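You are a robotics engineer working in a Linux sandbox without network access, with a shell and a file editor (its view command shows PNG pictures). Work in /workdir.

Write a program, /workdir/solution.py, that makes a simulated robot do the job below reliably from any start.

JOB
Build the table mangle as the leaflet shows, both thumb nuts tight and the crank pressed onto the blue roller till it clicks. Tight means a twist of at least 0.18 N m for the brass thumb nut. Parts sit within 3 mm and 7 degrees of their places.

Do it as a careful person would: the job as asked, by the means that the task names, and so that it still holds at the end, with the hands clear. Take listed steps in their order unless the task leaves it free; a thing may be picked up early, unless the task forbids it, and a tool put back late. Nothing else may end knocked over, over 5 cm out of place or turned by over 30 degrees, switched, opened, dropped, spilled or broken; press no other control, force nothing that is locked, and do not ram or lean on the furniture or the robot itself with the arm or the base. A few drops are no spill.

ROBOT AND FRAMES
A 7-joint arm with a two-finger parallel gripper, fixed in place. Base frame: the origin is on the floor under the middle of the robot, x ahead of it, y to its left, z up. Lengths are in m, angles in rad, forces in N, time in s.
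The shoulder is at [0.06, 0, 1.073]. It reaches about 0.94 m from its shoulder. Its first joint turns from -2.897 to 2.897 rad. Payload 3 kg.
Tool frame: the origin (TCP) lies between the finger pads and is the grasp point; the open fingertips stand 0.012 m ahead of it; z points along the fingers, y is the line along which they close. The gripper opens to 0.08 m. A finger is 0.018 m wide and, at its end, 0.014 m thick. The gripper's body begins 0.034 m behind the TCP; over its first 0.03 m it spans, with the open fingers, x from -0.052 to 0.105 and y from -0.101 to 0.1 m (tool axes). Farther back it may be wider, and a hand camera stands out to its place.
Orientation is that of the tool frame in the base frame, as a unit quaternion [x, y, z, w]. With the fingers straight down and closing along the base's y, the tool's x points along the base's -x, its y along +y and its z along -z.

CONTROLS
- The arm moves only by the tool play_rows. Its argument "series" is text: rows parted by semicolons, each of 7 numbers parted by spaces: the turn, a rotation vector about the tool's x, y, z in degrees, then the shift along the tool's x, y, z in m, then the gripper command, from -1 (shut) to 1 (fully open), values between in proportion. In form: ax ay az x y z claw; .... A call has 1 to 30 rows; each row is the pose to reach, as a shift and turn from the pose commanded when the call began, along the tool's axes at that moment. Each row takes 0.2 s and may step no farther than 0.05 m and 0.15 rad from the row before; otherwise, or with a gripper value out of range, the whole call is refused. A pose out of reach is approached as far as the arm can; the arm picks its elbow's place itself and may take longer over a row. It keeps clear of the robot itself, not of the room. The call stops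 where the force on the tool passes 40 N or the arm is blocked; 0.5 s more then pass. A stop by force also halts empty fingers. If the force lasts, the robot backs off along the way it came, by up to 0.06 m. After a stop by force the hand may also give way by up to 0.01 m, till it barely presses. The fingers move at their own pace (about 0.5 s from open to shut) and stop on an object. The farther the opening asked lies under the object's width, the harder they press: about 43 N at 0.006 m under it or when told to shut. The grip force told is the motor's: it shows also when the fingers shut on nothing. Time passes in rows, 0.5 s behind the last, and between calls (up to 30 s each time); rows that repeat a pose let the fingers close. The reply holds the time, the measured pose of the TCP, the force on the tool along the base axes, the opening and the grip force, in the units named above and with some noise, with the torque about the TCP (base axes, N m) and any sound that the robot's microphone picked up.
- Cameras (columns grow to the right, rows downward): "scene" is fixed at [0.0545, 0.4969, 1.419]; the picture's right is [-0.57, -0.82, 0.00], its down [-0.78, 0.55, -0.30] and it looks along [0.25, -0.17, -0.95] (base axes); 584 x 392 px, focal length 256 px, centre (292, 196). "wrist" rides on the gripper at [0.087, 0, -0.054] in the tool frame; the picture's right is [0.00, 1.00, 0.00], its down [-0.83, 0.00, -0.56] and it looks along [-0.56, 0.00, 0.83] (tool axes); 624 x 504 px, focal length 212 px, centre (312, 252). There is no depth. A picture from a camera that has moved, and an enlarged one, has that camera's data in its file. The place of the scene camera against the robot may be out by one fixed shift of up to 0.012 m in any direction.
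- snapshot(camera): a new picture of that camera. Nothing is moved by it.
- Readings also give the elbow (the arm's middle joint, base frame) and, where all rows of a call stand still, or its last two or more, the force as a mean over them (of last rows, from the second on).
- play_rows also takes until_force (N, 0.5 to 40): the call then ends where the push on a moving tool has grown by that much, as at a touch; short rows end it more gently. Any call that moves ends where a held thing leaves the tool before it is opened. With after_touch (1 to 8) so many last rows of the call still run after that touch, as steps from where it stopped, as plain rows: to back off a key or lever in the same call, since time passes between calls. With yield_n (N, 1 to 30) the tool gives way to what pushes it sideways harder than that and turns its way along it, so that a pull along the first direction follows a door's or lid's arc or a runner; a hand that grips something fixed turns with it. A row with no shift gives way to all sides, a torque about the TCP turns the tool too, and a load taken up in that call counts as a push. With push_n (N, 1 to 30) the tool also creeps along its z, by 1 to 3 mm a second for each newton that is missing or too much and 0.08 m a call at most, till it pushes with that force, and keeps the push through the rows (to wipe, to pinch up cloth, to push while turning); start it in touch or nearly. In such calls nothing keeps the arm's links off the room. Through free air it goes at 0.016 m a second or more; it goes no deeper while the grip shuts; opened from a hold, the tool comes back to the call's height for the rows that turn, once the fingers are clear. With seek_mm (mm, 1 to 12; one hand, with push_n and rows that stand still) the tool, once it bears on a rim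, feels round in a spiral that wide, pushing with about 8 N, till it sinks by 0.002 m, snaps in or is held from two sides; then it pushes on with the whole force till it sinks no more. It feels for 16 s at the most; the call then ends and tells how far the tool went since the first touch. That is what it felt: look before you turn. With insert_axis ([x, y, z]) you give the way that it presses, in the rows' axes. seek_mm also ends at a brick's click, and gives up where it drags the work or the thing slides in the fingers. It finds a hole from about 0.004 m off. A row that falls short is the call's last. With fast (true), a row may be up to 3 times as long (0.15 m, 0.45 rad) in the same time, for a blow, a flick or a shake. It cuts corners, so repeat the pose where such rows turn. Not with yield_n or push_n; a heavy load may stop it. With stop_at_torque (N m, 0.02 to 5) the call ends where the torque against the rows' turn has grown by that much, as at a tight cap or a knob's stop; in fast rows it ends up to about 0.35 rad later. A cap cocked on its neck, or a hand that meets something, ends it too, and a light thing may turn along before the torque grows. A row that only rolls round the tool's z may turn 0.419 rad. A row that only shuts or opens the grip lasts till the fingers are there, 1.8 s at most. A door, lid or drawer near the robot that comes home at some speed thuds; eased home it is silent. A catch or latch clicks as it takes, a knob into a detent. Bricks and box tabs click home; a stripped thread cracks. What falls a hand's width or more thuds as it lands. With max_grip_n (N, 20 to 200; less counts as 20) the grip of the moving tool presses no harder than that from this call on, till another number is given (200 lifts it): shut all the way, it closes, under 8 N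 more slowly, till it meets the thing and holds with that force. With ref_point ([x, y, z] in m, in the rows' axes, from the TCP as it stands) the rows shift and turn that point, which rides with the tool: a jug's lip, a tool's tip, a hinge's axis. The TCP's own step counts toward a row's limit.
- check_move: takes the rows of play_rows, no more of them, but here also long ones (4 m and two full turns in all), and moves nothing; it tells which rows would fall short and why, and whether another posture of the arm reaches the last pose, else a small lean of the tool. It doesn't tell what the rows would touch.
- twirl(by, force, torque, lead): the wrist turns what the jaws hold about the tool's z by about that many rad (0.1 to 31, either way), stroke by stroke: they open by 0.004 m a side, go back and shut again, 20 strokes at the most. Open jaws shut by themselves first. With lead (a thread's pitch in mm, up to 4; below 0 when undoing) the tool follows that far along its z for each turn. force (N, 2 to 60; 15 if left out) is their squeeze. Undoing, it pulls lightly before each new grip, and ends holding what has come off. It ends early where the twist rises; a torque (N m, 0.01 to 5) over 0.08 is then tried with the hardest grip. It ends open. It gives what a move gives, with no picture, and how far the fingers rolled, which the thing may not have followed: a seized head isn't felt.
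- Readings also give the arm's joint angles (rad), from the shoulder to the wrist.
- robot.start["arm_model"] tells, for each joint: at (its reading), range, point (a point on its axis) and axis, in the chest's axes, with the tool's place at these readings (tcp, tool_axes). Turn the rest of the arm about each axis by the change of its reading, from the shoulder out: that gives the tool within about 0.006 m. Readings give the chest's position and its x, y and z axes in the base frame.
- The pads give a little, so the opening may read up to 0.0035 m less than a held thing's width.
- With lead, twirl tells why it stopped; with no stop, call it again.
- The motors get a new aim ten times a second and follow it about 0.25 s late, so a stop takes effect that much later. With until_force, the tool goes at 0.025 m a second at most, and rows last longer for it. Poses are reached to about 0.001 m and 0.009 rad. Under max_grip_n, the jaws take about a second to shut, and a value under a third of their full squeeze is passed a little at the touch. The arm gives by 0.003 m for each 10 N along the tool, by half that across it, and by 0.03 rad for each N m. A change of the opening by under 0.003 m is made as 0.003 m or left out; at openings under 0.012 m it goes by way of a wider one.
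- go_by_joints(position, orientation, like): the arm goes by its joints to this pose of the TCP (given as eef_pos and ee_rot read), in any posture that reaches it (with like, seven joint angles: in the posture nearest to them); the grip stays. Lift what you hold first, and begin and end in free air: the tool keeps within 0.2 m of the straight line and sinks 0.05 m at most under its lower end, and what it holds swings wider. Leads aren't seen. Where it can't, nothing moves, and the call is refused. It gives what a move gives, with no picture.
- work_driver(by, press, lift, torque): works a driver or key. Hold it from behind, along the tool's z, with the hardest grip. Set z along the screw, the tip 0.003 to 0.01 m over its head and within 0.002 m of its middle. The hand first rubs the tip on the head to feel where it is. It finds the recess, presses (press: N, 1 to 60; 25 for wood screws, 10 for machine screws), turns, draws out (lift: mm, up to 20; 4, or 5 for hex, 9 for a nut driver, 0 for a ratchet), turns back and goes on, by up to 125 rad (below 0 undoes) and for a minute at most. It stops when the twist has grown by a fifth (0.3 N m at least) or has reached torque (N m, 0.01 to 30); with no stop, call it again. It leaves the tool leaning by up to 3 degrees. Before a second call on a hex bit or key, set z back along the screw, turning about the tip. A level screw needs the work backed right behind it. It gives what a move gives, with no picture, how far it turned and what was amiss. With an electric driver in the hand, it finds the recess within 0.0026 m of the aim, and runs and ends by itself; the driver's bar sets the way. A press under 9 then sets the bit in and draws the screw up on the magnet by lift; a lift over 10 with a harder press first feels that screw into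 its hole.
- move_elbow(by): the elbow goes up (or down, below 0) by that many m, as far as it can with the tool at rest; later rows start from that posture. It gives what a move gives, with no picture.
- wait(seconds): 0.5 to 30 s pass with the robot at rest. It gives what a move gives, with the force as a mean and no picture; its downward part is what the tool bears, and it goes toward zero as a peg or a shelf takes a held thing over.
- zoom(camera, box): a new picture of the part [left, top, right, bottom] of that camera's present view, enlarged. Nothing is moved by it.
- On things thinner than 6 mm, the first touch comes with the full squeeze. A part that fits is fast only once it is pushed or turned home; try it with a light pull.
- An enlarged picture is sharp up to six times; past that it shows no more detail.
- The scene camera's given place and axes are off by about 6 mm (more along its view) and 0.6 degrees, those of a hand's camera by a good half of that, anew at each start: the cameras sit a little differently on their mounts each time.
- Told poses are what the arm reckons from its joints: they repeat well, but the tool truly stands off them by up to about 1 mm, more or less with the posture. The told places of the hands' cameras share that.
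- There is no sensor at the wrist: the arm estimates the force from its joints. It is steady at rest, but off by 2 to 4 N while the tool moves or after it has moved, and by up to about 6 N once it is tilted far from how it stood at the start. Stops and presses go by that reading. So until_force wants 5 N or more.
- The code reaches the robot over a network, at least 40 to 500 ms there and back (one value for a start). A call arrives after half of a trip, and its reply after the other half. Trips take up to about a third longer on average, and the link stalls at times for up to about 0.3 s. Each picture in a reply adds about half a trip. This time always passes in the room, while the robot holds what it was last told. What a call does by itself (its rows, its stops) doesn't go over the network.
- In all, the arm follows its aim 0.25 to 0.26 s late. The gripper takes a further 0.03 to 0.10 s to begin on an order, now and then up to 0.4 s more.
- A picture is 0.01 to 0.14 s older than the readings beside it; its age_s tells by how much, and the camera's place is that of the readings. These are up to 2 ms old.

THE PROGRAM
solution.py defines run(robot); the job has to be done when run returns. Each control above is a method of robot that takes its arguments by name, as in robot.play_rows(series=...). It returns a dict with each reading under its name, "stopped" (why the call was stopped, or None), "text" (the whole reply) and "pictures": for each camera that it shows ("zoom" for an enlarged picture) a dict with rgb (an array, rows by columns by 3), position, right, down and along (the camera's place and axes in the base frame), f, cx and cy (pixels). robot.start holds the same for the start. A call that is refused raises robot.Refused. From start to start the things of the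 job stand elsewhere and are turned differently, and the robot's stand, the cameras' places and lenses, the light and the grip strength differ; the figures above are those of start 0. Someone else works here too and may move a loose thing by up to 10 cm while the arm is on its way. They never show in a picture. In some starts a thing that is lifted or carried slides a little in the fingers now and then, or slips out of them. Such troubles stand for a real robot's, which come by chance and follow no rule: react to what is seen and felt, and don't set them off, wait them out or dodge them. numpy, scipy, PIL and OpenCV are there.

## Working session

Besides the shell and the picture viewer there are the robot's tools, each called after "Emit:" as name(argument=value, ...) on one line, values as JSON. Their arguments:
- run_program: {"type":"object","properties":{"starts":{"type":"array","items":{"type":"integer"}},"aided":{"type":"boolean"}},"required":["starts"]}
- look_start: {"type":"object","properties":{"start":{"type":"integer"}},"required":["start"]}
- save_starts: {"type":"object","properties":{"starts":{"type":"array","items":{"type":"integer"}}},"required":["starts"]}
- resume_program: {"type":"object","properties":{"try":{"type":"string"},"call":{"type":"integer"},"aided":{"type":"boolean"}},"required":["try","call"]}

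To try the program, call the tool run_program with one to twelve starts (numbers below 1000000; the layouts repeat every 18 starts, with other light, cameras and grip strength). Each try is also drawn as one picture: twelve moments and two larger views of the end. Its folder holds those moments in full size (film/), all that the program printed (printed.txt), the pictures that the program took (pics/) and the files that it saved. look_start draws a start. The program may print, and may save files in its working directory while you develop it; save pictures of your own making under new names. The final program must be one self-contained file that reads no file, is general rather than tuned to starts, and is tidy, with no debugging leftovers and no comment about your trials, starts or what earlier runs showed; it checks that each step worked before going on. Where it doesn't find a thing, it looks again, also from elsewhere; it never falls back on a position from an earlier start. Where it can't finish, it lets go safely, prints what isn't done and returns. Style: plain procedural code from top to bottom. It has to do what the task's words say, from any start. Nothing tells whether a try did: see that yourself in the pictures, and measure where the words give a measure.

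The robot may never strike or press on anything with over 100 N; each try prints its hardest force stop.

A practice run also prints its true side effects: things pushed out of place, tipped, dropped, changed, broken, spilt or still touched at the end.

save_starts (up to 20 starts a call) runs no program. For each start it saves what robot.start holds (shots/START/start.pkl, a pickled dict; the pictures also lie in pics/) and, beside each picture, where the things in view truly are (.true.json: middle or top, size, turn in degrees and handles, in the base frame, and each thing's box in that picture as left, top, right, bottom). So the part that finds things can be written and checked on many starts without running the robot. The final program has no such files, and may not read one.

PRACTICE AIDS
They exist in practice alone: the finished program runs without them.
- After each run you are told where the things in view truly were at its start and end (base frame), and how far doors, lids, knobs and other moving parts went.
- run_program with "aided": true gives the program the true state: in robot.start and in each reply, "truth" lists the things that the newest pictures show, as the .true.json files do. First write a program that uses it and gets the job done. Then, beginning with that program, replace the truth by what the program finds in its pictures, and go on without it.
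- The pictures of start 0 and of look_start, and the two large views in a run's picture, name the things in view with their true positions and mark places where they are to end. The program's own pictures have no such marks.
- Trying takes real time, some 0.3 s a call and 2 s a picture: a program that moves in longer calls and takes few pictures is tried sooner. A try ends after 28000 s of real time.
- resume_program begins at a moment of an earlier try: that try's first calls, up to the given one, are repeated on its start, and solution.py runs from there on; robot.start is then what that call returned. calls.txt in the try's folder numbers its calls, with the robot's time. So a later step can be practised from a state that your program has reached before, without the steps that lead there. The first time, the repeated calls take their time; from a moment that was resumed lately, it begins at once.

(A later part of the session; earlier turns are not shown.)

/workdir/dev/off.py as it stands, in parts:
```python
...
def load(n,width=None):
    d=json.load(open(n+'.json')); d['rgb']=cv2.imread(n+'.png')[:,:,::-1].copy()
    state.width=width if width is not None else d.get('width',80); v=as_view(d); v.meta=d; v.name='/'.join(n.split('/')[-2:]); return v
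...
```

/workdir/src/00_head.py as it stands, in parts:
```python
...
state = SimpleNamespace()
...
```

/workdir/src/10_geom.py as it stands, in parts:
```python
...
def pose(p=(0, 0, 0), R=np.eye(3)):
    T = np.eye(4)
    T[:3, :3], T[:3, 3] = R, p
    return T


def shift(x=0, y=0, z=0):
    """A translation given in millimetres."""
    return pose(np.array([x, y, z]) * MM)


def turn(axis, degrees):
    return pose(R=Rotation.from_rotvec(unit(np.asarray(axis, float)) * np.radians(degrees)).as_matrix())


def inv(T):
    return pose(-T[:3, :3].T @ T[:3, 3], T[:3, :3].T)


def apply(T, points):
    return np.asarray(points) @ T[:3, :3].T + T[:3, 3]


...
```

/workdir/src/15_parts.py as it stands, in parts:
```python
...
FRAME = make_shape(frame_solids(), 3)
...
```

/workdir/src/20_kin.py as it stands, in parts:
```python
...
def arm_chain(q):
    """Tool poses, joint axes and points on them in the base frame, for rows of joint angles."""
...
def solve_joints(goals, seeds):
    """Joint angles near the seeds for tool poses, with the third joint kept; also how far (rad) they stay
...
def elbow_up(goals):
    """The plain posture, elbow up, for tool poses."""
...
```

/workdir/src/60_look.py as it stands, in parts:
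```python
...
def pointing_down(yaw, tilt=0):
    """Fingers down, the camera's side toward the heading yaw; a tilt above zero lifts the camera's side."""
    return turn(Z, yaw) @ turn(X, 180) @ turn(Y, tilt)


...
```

```bash
cd /workdir
export OMP_NUM_THREADS=1; cat > dev/k2.py <<'E'
exec(open('/workdir/dev/off.py').read())
print(state.arm['range'].T)
for k in range(18):
    s=pickle.load(open(f'shots/{k}/start.pkl','rb')); state.arm['chest']=np.array(s['chest position']); state.shoulder=state.arm['chest']+state.arm['point'][0]
    tr=json.load(open(glob.glob(f'shots/{k}/pics/*scene*.true.json')[0])); tr=tr if isinstance(tr,list) else tr['things']
    f=[t for t in tr if 'frame' in t['name']][0]; c=f.get('centre',f.get('middle'))
    F=pose([*c[:2],.729])@turn(Z,f['yaw'])@shift(0,9,0)
    out=[]
    for leg in(-65,65):
        goals=[F@shift(leg,y-7,z+23)@pointing_down(90,55) for y,z in((-52,12),(-52,40),(-110,40),(-110,0),(-140,20))]
        best=(-2,)
        for q3 in np.arange(-2.4,2.5,.3):
          for q5 in(-2.2,0,2.2):
            seed=elbow_up(goals[0])[0][0]; seed[[2,4,5]]=q3,q5,.8; seed[0]-=q3*.7
            q,m=solve_joints(goals[0],seed)
            if m[0]<0: continue
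            q,m=solve_joints(goals,q[0])
            if m.min()>best[0]: best=(m.min(),q[0],arm_chain(q)[2][:,3,2].min())
        out.append(best)
    print(k,apply(inv(F),state.shoulder)[:2].round(2),*['%.2f %s e%.2f'%(b[0],b[1].round(1),b[2]) if b[0]>-2 else 'none' for b in out])
E
python dev/k2.py; python - <<'E'
exec(open('/workdir/dev/off.py').read())
print(pointing_down(90,55)[:3,:3])
E
```

```text
[[-2.86 -1.73 -2.86  0.1  -2.86 -0.58 -3.65]
 [ 2.86  1.73  2.86  3.04  2.86  3.12  2.08]]
0 [ 0.07 -0.68] 0.11 [ 0.7  0.7  0.3  2.  -2.7  0.6 -0.4] e1.26 none
1 [ 0.02 -0.68] 0.00 [ 0.3  0.8  0.6  2.  -2.8  0.6 -0.7] e1.24 -0.10 [-1.3 -1.3  2.1  2.1  2.9  0.8  1.3] e1.09
2 [ 0.03 -0.56] 0.01 [-0.1  0.5  0.3  2.4 -2.9  0.8 -0.3] e1.31 none
3 [ 0.05 -0.68] 0.06 [ 0.4  0.8  0.6  2.  -2.8  0.7 -0.7] e1.24 none
4 [ 0.17 -0.58] 0.39 [ 1.3  0.6 -0.   2.2 -2.5  0.7 -0.3] e1.29 0.04 [ 0.7  0.6  0.3  2.4 -2.8  0.8 -0.3] e1.30
5 [ 0.06 -0.68] 0.09 [ 0.4  0.8  0.6  2.  -2.7  0.7 -0.7] e1.24 none
6 [ 0.17 -0.68] 0.38 [ 1.2  0.8 -0.   1.9 -2.5  0.5 -0.4] e1.24 0.05 [ 0.3  0.8  0.6  2.  -2.8  0.7 -0.7] e1.24
7 [ 0.01 -0.61] none none
8 [ 0.02 -0.63] -0.02 [ 0.3  0.7  0.6  2.2 -2.8  0.7 -0.6] e1.26 none
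9 [-0.05 -0.63] none 0.04 [ 0.9  0.6 -0.3  2.2  2.8  0.7  0.3] e1.28
10 [ 0.08 -0.68] 0.12 [ 0.7  0.7  0.3  2.  -2.7  0.6 -0.4] e1.25 none
11 [-0.08 -0.58] none 0.14 [-0.8  0.6 -0.3  2.3  2.7  0.8  0.3] e1.30
12 [ 0.02 -0.68] 0.00 [ 0.3  0.8  0.6  2.  -2.8  0.6 -0.7] e1.24 -0.10 [-1.3 -1.3  2.1  2.1  2.9  0.8  1.3] e1.09
13 [ 0.12 -0.68] 0.24 [ 0.8  0.8  0.3  2.  -2.6  0.6 -0.5] e1.25 -0.06 [-0.1  1.1  0.9  2.1 -2.8  0.7 -1. ] e1.18
14 [ 0.11 -0.57] 0.23 [ 0.9  0.6  0.3  2.3 -2.6  0.8 -0.3] e1.29 none
15 [ 0.07 -0.68] 0.12 [ 0.7  0.7  0.3  2.  -2.7  0.6 -0.4] e1.26 none
16 [-0.03 -0.63] none -0.01 [ 0.9  0.6 -0.3  2.2  2.9  0.7  0.3] e1.28
17 [-0.03 -0.62] none 0.00 [-0.6  0.6 -0.3  2.2  2.8  0.7  0.3] e1.28
[[-0.    1.    0.  ]
 [ 0.57 -0.    0.82]
 [ 0.82  0.   -0.57]]
```

```bash
cd /workdir && wc -l src/*.py dev/*.py && ls runs | tail -30
```

```text
    23 src/00_head.py
   165 src/10_geom.py
   101 src/15_parts.py
    50 src/20_kin.py
   114 src/30_move.py
   160 src/40_see.py
    55 src/45_frame.py
   145 src/50_find.py
    73 src/55_room.py
   105 src/60_look.py
   157 src/70_grip.py
    98 src/80_build.py
     7 dev/a1.py
     8 dev/a2.py
    63 dev/devlib.py
    24 dev/k1.py
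    20 dev/k2.py
    18 dev/lay.py
    47 dev/lib0.py
    16 dev/m_fing.py
    21 dev/m_frame.py
    54 dev/m_parts.py
   104 dev/meas.py
    22 dev/mont.py
     5 dev/o1.py
    16 dev/o2.py
     9 dev/o3.py
    11 dev/o_cal.py
    20 dev/o_close.py
    32 dev/o_gut.py
    18 dev/o_sur.py
    41 dev/off.py
    23 dev/rect.py
     5 dev/sh.py
    17 dev/t_aided.py
    54 dev/t_collect.py
    14 dev/t_x.py
    15 dev/tile.py
  1930 total
007_start7
008_start7
009_start18
009_start29
010_start19
010_start20
010_start21
010_start22
010_start23
010_start24
010_start25
010_start26
010_start27
011_start28
011_start29
011_start30
011_start33
011_start34
012_start7
013_start7
014_start7
015_start7
016_start7
017_start7
018_start7
019_start7
020_start7
021_start7
022_start7
023_start7
```

```bash
cd /workdir && cat src/00_head.py src/10_geom.py src/15_parts.py src/20_kin.py src/30_move.py
```

```text
"""Builds the table mangle step by step, as its leaflet shows."""

from functools import cache
from types import SimpleNamespace

import cv2
import numpy as np
from scipy.optimize import least_squares
from scipy.spatial import ConvexHull
from scipy.spatial.transform import Rotation

state = SimpleNamespace()


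class Trouble(Exception):
    """A step did not go as it should."""


class Part:
    """A part of the mangle and its pose."""

    def __init__(self, name, T):
        self.name, self.T = name, T

# ---------------------------------------------------------------- poses

X, Y, Z = np.eye(3)
MM = 0.001


def unit(v):
    return v / (np.linalg.norm(v, axis=-1, keepdims=True) + 1e-12)


def pose(p=(0, 0, 0), R=np.eye(3)):
    T = np.eye(4)
    T[:3, :3], T[:3, 3] = R, p
    return T


def shift(x=0, y=0, z=0):
    """A translation given in millimetres."""
    return pose(np.array([x, y, z]) * MM)


def turn(axis, degrees):
    return pose(R=Rotation.from_rotvec(unit(np.asarray(axis, float)) * np.radians(degrees)).as_matrix())


def inv(T):
    return pose(-T[:3, :3].T @ T[:3, 3], T[:3, :3].T)


def apply(T, points):
    return np.asarray(points) @ T[:3, :3].T + T[:3, 3]


def rotvec(R):
    return Rotation.from_matrix(R[:3, :3]).as_rotvec()


def nudge(T, d):
    """T shifted by d[:3] and turned about its own origin by d[3:], both along the base axes."""
    return pose(T[:3, 3] + d[:3], Rotation.from_rotvec(d[3:]).as_matrix() @ T[:3, :3])


def gap(A, B):
    """The nudge that takes B to A."""
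    return np.r_[A[:3, 3] - B[:3, 3], rotvec(A[:3, :3] @ B[:3, :3].T)]


def distance(A, B):
    """How far two poses lie apart, in millimetres and degrees."""
    d = gap(A, B)
    return np.linalg.norm(d[:3]) / MM, np.degrees(np.linalg.norm(d[3:]))


def raised(T, mm):
    return shift(z=mm) @ T


def tilt_of(v):
    """Degrees between a direction and straight up."""
    return np.degrees(np.arccos(np.clip(unit(v)[2], -1, 1)))


# ---------------------------------------------------------------- shapes: unions of convex solids, given in millimetres

def box(xs, ys, zs):
    return np.array([(x, y, z) for x in xs for y in ys for z in zs], float)


def prism(axis, span, outline):
    """An outline in the two other coordinates, drawn out along an axis."""
    return np.array([np.insert(np.array(p, float), axis, s) for s in span for p in outline])


def lathe(axis, centre, profile, sides=36, phase=0.0):
    """A profile of (place along the axis, radius) turned about an axis through centre."""
    a = phase + np.arange(sides) * 2 * np.pi / sides
    ring = np.c_[np.cos(a), np.sin(a)]
    return np.vstack([np.insert(centre + r * ring, axis, s, axis=1) for s, r in profile])


def both(solid, mirror):
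    return [solid, solid * mirror]


def hull_of(points):
    """The planes of a convex solid, and its edges with the normals on their two sides."""
    hull = ConvexHull(points)
    eq = hull.equations
    planes = eq[np.unique(np.round(eq / [1, 1, 1, MM], 3) + 0.0, axis=0, return_index=True)[1]]
    edges = []
    for i, corners in enumerate(hull.simplices):
        for k, j in enumerate(hull.neighbors[i]):
            if j > i and eq[i, :3] @ eq[j, :3] < 0.9999:
                edges.append((*points[np.delete(corners, k)], eq[i, :3], eq[j, :3]))
    return planes, edges


def depth_in(shape, points):
    """Per point, how deep it lies in the shape; below zero it lies outside."""
    planes = shape["planes"]
    return -np.maximum.reduceat(points @ planes[:, :3].T + planes[:, 3], shape["first"], axis=1).min(1)


def make_shape(solids, step, holes=()):
    """Solids and hole rims (centre, normal, radius) as planes, and as points sampled along the edges."""
    solids = [s * MM for s in solids]
    hulls = [hull_of(s) for s in solids]
    shape = {"solids": solids, "corners": np.vstack(solids), "planes": np.vstack([h[0] for h in hulls]),
             "first": np.cumsum([0] + [len(h[0]) for h in hulls[:-1]])}
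    rows, owed = [], 0.5
    for a, b, n1, n2 in [e for h in hulls for e in h[1]]:
        owed += np.linalg.norm(b - a) / (step * MM)
        count = int(owed)
        owed -= count
        rows += [np.r_[a + (b - a) * (k + 0.5) / count, unit(b - a), n1, n2] for k in range(count)]
    p, along, n1, n2 = np.array(rows).reshape(-1, 4, 3).transpose(1, 0, 2)
    cos = (n1 * n2).sum(1, keepdims=True)
    out1, out2 = unit(n1 - cos * n2), unit(n2 - cos * n1)
    beyond1, beyond2, outside = (depth_in(shape, p + 0.3 * MM * d) > 0
                                 for d in (out1 - 0.1 * n2, out2 - 0.1 * n1, unit(n1 + n2)))
    real = (~beyond1 & ~beyond2 & ~outside) | (outside & (beyond1 ^ beyond2))
    rows = np.array(rows)[real]
    sharp = (cos[:, 0] < 0.85)[real]
    for centre, normal, radius in holes:
        u = unit(np.cross(normal, [0.3, 0.5, 0.8]))
        a = np.linspace(0, 2 * np.pi, max(12, int(2 * np.pi * radius / step)), endpoint=False)[:, None]
        spoke = np.cos(a) * u + np.sin(a) * np.cross(normal, u)
        face = np.tile(normal, (len(a), 2))
        rows = np.vstack([rows, np.hstack([(centre + radius * spoke) * MM, np.cross(normal, spoke), face])])
        sharp = np.r_[sharp, np.ones(len(a), bool)]
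    span = np.array([shape["corners"].min(0), shape["corners"].max(0)])
    shape.update(p=rows[:, :3], along=rows[:, 3:6], n1=rows[:, 6:9], n2=rows[:, 9:], sharp=sharp, span=span,
                 box=box(*span.T), skin=np.vstack([rows[::max(1, int(3 / step)), :3], shape["corners"]]))
    return shape


def trimmed(shape, keep):
    """The shape with only those edge points for which keep(x, y, z, direction) holds."""
    kept = keep(*shape["p"].T / MM, np.abs(shape["along"]).argmax(1))
    return {**shape, **{key: shape[key][kept] for key in ("p", "along", "n1", "n2", "sharp")}}


def hidden_by(shape, points, eye, grow=-0.05 * MM):
    """Per point, whether the shape stands between it and the eye (all in the shape's frame)."""
    planes = shape["planes"]
    start = points @ planes[:, :3].T + (planes[:, 3] - grow)
    rate = (planes[:, :3] @ eye + planes[:, 3] - grow) - start
    t = -start / np.where(np.abs(rate) < 1e-12, 1e-12, rate)
    enter = np.maximum.reduceat(np.where(rate < 0, t, 0), shape["first"], axis=1)
    leave = np.minimum.reduceat(np.where(rate >= 0, t, 1), shape["first"], axis=1)
    return (np.maximum(enter, 0) < np.minimum(leave, 1)).any(1)


def seen_edges(shape, T, eye, screens=()):
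    """Which edge points show from the eye; screens are other (shape, pose) that may stand in the way."""
    local = apply(inv(T), eye)
    ray = local - shape["p"]
    front1, front2 = (ray * shape["n1"]).sum(1) > 0, (ray * shape["n2"]).sum(1) > 0
    index = np.flatnonzero(np.where(shape["sharp"], front1 | front2, front1 ^ front2))
    index = index[~hidden_by(shape, shape["p"][index], local)]
    for other, place in screens:
        back = inv(place)
        index = index[~hidden_by(other, apply(back @ T, shape["p"][index]), apply(back, eye), 0.3 * MM)]
    return index

# ---------------------------------------------------------------- the mangle's parts and the hand, in millimetres
# The frame's x runs along the rollers toward the crank, its y away from the feed shelf, its z up from the work board.

FLIP_X, FLIP_Y, HALF_TURN = np.array([-1, 1, 1]), np.array([1, -1, 1]), np.array([-1, -1, 1])
UPRIGHT_X = 100
STUD_Y = 20
STUD_TOP = 158
POST_TOP = 134


def frame_solids():
    base = np.vstack([box((-118, 118), (-68, 50), (0, 10.5)), box((-116.5, 116.5), (-66.5, 48.5), (12,))])
    post = prism(0, (94.1, 105.9), [(7.45, 30), (27.9, 30), (27.9, 110), (12.1, 110), (7.45, 104.5)])
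    half = [box((94.1, 105.9), (-27.9, 27.9), (12, 30)), *both(post, FLIP_Y),
            *both(box((94.1, 105.9), (12.1, 27.9), (110, POST_TOP)), FLIP_Y),
            lathe(2, (UPRIGHT_X, -STUD_Y), [(POST_TOP, 2.95), (STUD_TOP - 1, 2.95), (STUD_TOP, 2)], 20),
            box((-60, 60), (29.3, 33), (12, 16.2))]
    pins = both(lathe(2, (65, -52), [(12, 3.95), (28.5, 3.95), (29.5, 3)], 20), FLIP_X)
    return [base] + half + [s * HALF_TURN for s in half] + pins


def holder_solids():
    """The pegs and chocks on the work board."""
    pegs = [lathe(2, at, [(0, r), (16, r)], 8, np.pi / 8) for *at, r in (
        (-230, -62.5, 4.8), (-170, -62.5, 4.8), (-325, -222.5, 4.3), (-195, -222.5, 4.3), (270, -182.5, 5.4))]
    chocks = [box((x - 2.6, x + 2.6), (-144.5, -120.5), (0, 4)) for x in (-361.3, -338.7, -301.3, -278.7)]
    cradles = [box((x - 5, x + 5), (y - 22, y + 22), (0, 8)) for x in (255, 375) for y in (-62, 13)]
    return pegs + chocks + cradles + [box((324, 334), (-195, -170), (0, 16))]


def bearing_solids():
    flange = prism(1, (-13.9, 13.9), [(6.9, 14), (11.5, 14), (11.5, 0), (8.3, 0), (6.9, 1.5)])
    return both(flange, FLIP_X) + [box((-6.9, 6.9), (-6.95, 6.95), (0, 14))]


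def roller_solids(right_end):
    return [lathe(0, (0, 0), [(-85.4, 17), (-83.4, 19), (83.4, 19), (85.4, 17)]),
            lathe(0, (0, 0), [(-116, 6.2), (-115.3, 6.9), (right_end - 0.7, 6.9), (right_end, 6.2)], 24)]


def gutter_shape():
    """The gutter's walls mirror the board, so only the edges of its floor and the outline of its rim count."""
    shape = make_shape([box((-92, 92), (-27.9, 27.9), (0, 3.5)), *both(box((-92, 92), (24.2, 27.9), (3.5, 14.5)), FLIP_Y),
                        *both(box((88.6, 92), (-24.2, 24.2), (3.5, 14.5)), FLIP_X)], 3)
    shape["sharp"] = shape["p"][:, 2] < 8 * MM
    return trimmed(shape, lambda x, y, z, axis: (z > 1) & (axis < 2))


def hand_solids(opening):
    y = opening / 2
    tip = [(s * (4.1 + 4.7 * np.cos(a)), 7.3 + 4.7 * np.sin(a)) for s in (1, -1) for a in np.radians(range(0, 91, 18))]
    outline = [(-8.8, -5.7), (8.8, -5.7)] + tip
    knee = prism(0, (-10.5, 10.5), [(y + 8, -5.7), (y + 15, -5.7), (y + 26, -22), (y + 26, -34), (y + 11, -34)])
    pads = both(prism(1, (y, y + 9.4), outline), FLIP_Y)
    return pads, both(prism(1, (y, y + 14.3), outline), FLIP_Y) + both(knee, FLIP_Y)


FRAME = make_shape(frame_solids(), 3)
ROUGH_FRAME = make_shape(frame_solids(), 14)
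HOLDERS = make_shape(holder_solids(), 3)
BOARD_SPAN = np.array([(-410, 470), (-282.5, 57.5)])
BOARD_HEIGHT = 9
BOARD = make_shape([box(*BOARD_SPAN, (-BOARD_HEIGHT, 0))], 8)
TABLE = make_shape([box((-900, 900), (-330, 600), (-60, -BOARD_HEIGHT))], 20)
LEAFLET = make_shape([prism(0, (-260, 260), [(70, -9), (340, -9), (340, 270), (230, 270)])], 20)
PALM = make_shape([
    np.vstack([box((-19.5, 19.5), (-96, 96), (-34,)), box((-21, 21), (-103, 103), (-42, -110)),
               box((-32, 32), (-15, 15), (-95, -110))]),
    box((-52, -31), (-17, 17), (-85, -48)),
    prism(1, (-14, 14), [(100, -50), (117, -72), (95, -88), (77, -66)]),
    prism(1, (-5, 5), [(85, -70), (90, -82), (30, -108), (25, -96)]),
    lathe(2, (0, 0), [(-108, 46), (-260, 46)], 10),
    box((-66, 0), (-95, 0), (-145, -110)), box((-10, 10), (40, 110), (-132, -90))], 5)
BODY = make_shape([PALM["solids"][0] / MM], 20)
CAMERA = pose([0.0864, 0, -0.0537], Rotation.from_matrix(
    [[0, -0.8268, -0.5624], [1, 0, 0], [0, -0.5624, 0.8268]]).as_matrix())

SHAPES = {
    "gutter": gutter_shape(),
    "brass bearing": make_shape(bearing_solids() + both(prism(0, (-6.7, 6.7), [(2, 14), (6.9, 14), (6.9, 15.8)]),
                                                        FLIP_Y), 1.2),
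    "plain roller": make_shape(roller_solids(116), 2.5),
    "blue roller": make_shape(roller_solids(124.4) + [lathe(0, (0, 0), [(124.4, 5.4), (138.4, 5.4), (139.4, 4.4)], 24)],
                              2.5),
    "black bearing": trimmed(make_shape(bearing_solids() + [lathe(2, (0, 0), [(14, 4.5), (22.8, 4.5), (24, 3.3)], 24)],
                                        1.2), lambda x, y, z, axis: (z > 0.1) | (np.abs(x) > 6.9)),
    "spring": make_shape([lathe(2, (0, 0), [(0, 7.6), (1.2, 8.5), (22.8, 8.5), (24, 7.6)], 24)], 1.2,
                         [((0, 0, 24), Z, 6.2), ((0, 0, 0), -Z, 6.2)]),
    "top bar": make_shape([box((-112, 112), (-29, 29), (0, 7.8)),
                           prism(1, (-6.7, 6.7), [(-56.8, 7.8), (56.8, 7.8), (40, 25.9), (-40, 25.9)])], 2.5,
                          [((s * UPRIGHT_X, -s * STUD_Y, z), n, 3.7) for s in (1, -1) for z, n in ((7.8, Z), (0, -Z))]),
    "thumb nut": make_shape([lathe(2, (0, 0), [(5, 13), (16, 13)], 12), lathe(2, (0, 0), [(0, 8), (5, 8)], 24)], 1.2,
                            [((0, 0, 16), Z, 3.25), ((0, 0, 0), -Z, 3.25)]),
    "feed shelf": make_shape([box((-84.9, 84.9), (-21.9, 21.9), (49.8, 55.9)),
                              *both(lathe(2, (65, 0), [(0, 8), (49.8, 8)], 24), FLIP_X)], 2.5),
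    "crank": make_shape([lathe(0, (0, 0), [(0, 11), (16, 11)], 24),
                         prism(0, (16, 21.8), [(-10.5, -10.6), (-10.5, 10.6), (67, -7.9), (67, 7.9)]),
                         lathe(0, (58, 0), [(21.8, 6), (32, 9.1), (58, 9.5), (64, 6)], 24)], 1.5,
                        [((0, 0, 0), -X, 5.7)]),
}

# ---------------------------------------------------------------- the arm's kinematics

def arm_chain(q):
    """Tool poses, joint axes and points on them in the base frame, for rows of joint angles."""
    q = np.atleast_2d(q)
    arm = state.arm
    R, p = np.tile(np.eye(3), (len(q), 1, 1)), np.tile(arm["chest"], (len(q), 1))
    axes, points = [], []
    for j in range(7):
        axes.append(R @ arm["axis"][j])
        points.append(R @ arm["point"][j] + p)
        K = np.cross(np.eye(3), unit(arm["axis"][j]))
        a = (q[:, j] - arm["at"][j])[:, None, None]
        R = R @ (np.eye(3) + np.sin(a) * K + (1 - np.cos(a)) * (K @ K))
        p = points[-1] - R @ arm["point"][j]
    T = np.tile(np.eye(4), (len(q), 1, 1))
    T[:, :3, :3], T[:, :3, 3] = R @ arm["tool_axes"].T, R @ arm["tcp"] + p
    return T, np.stack(axes, 1), np.stack(points, 1)


def solve_joints(goals, seeds):
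    """Joint angles near the seeds for tool poses, with the third joint kept; also how far (rad) they stay
    from the joints' limits, which is below zero for a pose out of reach."""
    goals = np.reshape(goals, (-1, 4, 4))
    q = np.array(np.broadcast_to(seeds, (len(goals), 7)), float)
    low, high = state.arm["range"].T
    free = [0, 1, 3, 4, 5, 6]
    for _ in range(25):
        T, axes, points = arm_chain(q)
        spin = Rotation.from_matrix(goals[:, :3, :3] @ T[:, :3, :3].transpose(0, 2, 1)).as_rotvec()
        miss = np.c_[goals[:, :3, 3] - T[:, :3, 3], 0.3 * spin]
        J = np.concatenate([np.cross(axes, T[:, None, :3, 3] - points), 0.3 * axes], 2)[:, free]
        step = np.linalg.solve(J @ J.transpose(0, 2, 1) + 2e-4 * np.eye(6), J @ miss[..., None])[..., 0]
        q[:, free] += step * np.minimum(1, 0.5 / (np.abs(step).max(1, keepdims=True) + 1e-9))
        q[:, 3] = np.maximum(q[:, 3], 0.5)
    q[:, 6] = (q[:, 6] - (low[6] + high[6]) / 2 + np.pi) % (2 * np.pi) + (low[6] + high[6]) / 2 - np.pi
    margin = np.minimum(q - low, high - q).min(1)
    margin = np.minimum(margin, q[:, 3] - 0.55)
    return q, np.where(np.linalg.norm(miss, axis=1) < MM, margin, -1)


def elbow_up(goals):
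    """The plain posture, elbow up, for tool poses."""
    goals = np.reshape(goals, (-1, 4, 4))
    wrist = goals[:, :3, 3] - 0.2 * goals[:, :3, 2] - state.shoulder
    seeds = np.tile([0, 0.4, 0, 2.0, 0, 0.75, 0], (len(goals), 1))
    seeds[:, 0] = np.arctan2(wrist[:, 1], wrist[:, 0])
    seeds[:, 6] = seeds[:, 0] - np.arctan2(-goals[:, 0, 1], goals[:, 1, 1])
    return solve_joints(goals, seeds)

# ---------------------------------------------------------------- moving

FULL_OPENING = 80


def note(reply):
    """Keeps the readings of a reply."""
    state.reply = reply
    state.tool = pose(reply["eef_pos"], Rotation.from_quat(reply["ee_rot"]).as_matrix())
    state.joints = np.array(reply["joint angles"])
    state.width = reply["grip_width"] / MM
    state.force = np.array(reply["ft_force"])
    return reply


def line(A, B, step, degrees=7.5):
    """Poses from A (left out) to B, at most step millimetres and so many degrees apart."""
    mm, angle = distance(A, B)
    count = int(np.ceil(max(mm / step, angle / degrees) - 1e-3))
    return [nudge(A, gap(B, A) * k / count) for k in range(1, count + 1)]


def series(path):
    claw = np.clip(2 * state.opening / FULL_OPENING - 1, -1, 1)
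    rows = [inv(state.aim) @ T for T in path]
    return ";".join(" ".join("%.5f" % v for v in (*np.degrees(rotvec(T)), *T[:3, 3], claw)) for T in rows)


def play(path, **options):
    """Runs the tool through the poses and tells whether it got to the end."""
    for first in range(0, len(path), 30):
        part = path[first:first + 30]
        reply = note(state.robot.play_rows(series=series(part), **options))
        short = "out of reach" in reply["text"]
        if reply["stopped"] or short or "push_n" in options or "yield_n" in options:
            state.aim = state.tool
        else:
            state.aim = part[-1]
        if reply["stopped"] or short:
            return False
    return True


def move(*goals, step=45):
    """Goes through free air in straight lines."""
    path = []
    for goal in goals:
        path += line(path[-1] if path else state.aim, goal, step)
    follow(path)


def follow(path):
    if not play(path + path[-1:]):
        raise Trouble("a move was cut short: %s" % (state.reply["stopped"] or "out of reach"))
    mm, degrees = distance(state.tool, state.aim)
    if mm > 2 or degrees > 0.8:
        state.aim = state.tool


def set_opening(mm, **options):
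    state.opening = mm
    play([state.aim], **options)


def swing(goal, joints):
    """Goes by the joints to a pose, in the given posture."""
    quaternion = Rotation.from_matrix(goal[:3, :3]).as_quat()
    reply = note(state.robot.go_by_joints(position=goal[:3, 3].tolist(), orientation=quaternion.tolist(),
                                          like=joints.tolist()))
    state.aim = state.tool
    if reply["stopped"] or distance(state.tool, goal)[0] > 10:
        raise Trouble("the arm did not get into its posture")


def at_height(T, z):
    return pose([T[0, 3], T[1, 3], z], T[:3, :3])


def cross(start, goal):
    """Poses on the straight line between two poses, turning the way that the wrist's range allows."""
    ends, _ = elbow_up([start, goal])
    ends[0, 6] += 2 * np.pi * np.round((state.joints[6] - ends[0, 6]) / (2 * np.pi))
    t = np.linspace(0, 1, 61)[:, None]
    poses = arm_chain(ends[0] + t * (ends[1] - ends[0]))[0]
    poses[:, :3, 3] = start[:3, 3] + t * (goal - start)[:3, 3]
    poses[0], poses[-1] = start, goal
    sizes = np.array([distance(A, B) for A, B in zip(poses, poses[1:])]).max(0)
    stride = max(1, int(min(40 / (sizes[0] + 1e-6), 7.5 / (sizes[1] + 1e-6), 60)))
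    path = []
    for T in poses[::-1][::stride][::-1]:
        path += line(path[-1] if path else start, T, 48, 8)
    return path


def feel(goal, way, force, stride=12):
    """Goes slowly along a way to a pose till the tool meets something, making up for the arm's own errors
    after each stride. Gives the millimetres that were left."""
    total = (goal - state.aim)[:3, 3] @ way / MM
    stops = [total, *np.linspace(total - min(5, total), 0, 1 + int(np.ceil((total - 5) / stride)))]
    if stride > total:
        stops = [total, 0]
    bias = np.zeros(3)
    for first, last in zip(stops, stops[1:]):
        start, end = (pose(-way * back * MM) @ goal for back in (first, last))
        if not play(line(pose(bias) @ start, pose(bias) @ end, 4), until_force=force):
            state.aim = pose(bias + way * ((state.tool - start)[:3, 3] @ way)) @ start
            break
        miss = (end - state.tool)[:3, 3]
        log('   at %.0f' % last, g6(inv(state.frame) @ state.tool, inv(state.frame) @ end), state.force.round(1))  # dev
        bias = np.clip(bias + 0.6 * (miss - way * (miss @ way)), -2 * MM, 2 * MM)
    left = (goal - state.tool)[:3, 3] @ way / MM
    log('feel %.1f left %.1f F' % (total, left), state.force.round(1), state.reply['stopped'] and state.reply['stopped'][:40], g6(inv(state.frame) @ state.tool, inv(state.frame) @ goal))  # dev
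    return left
```

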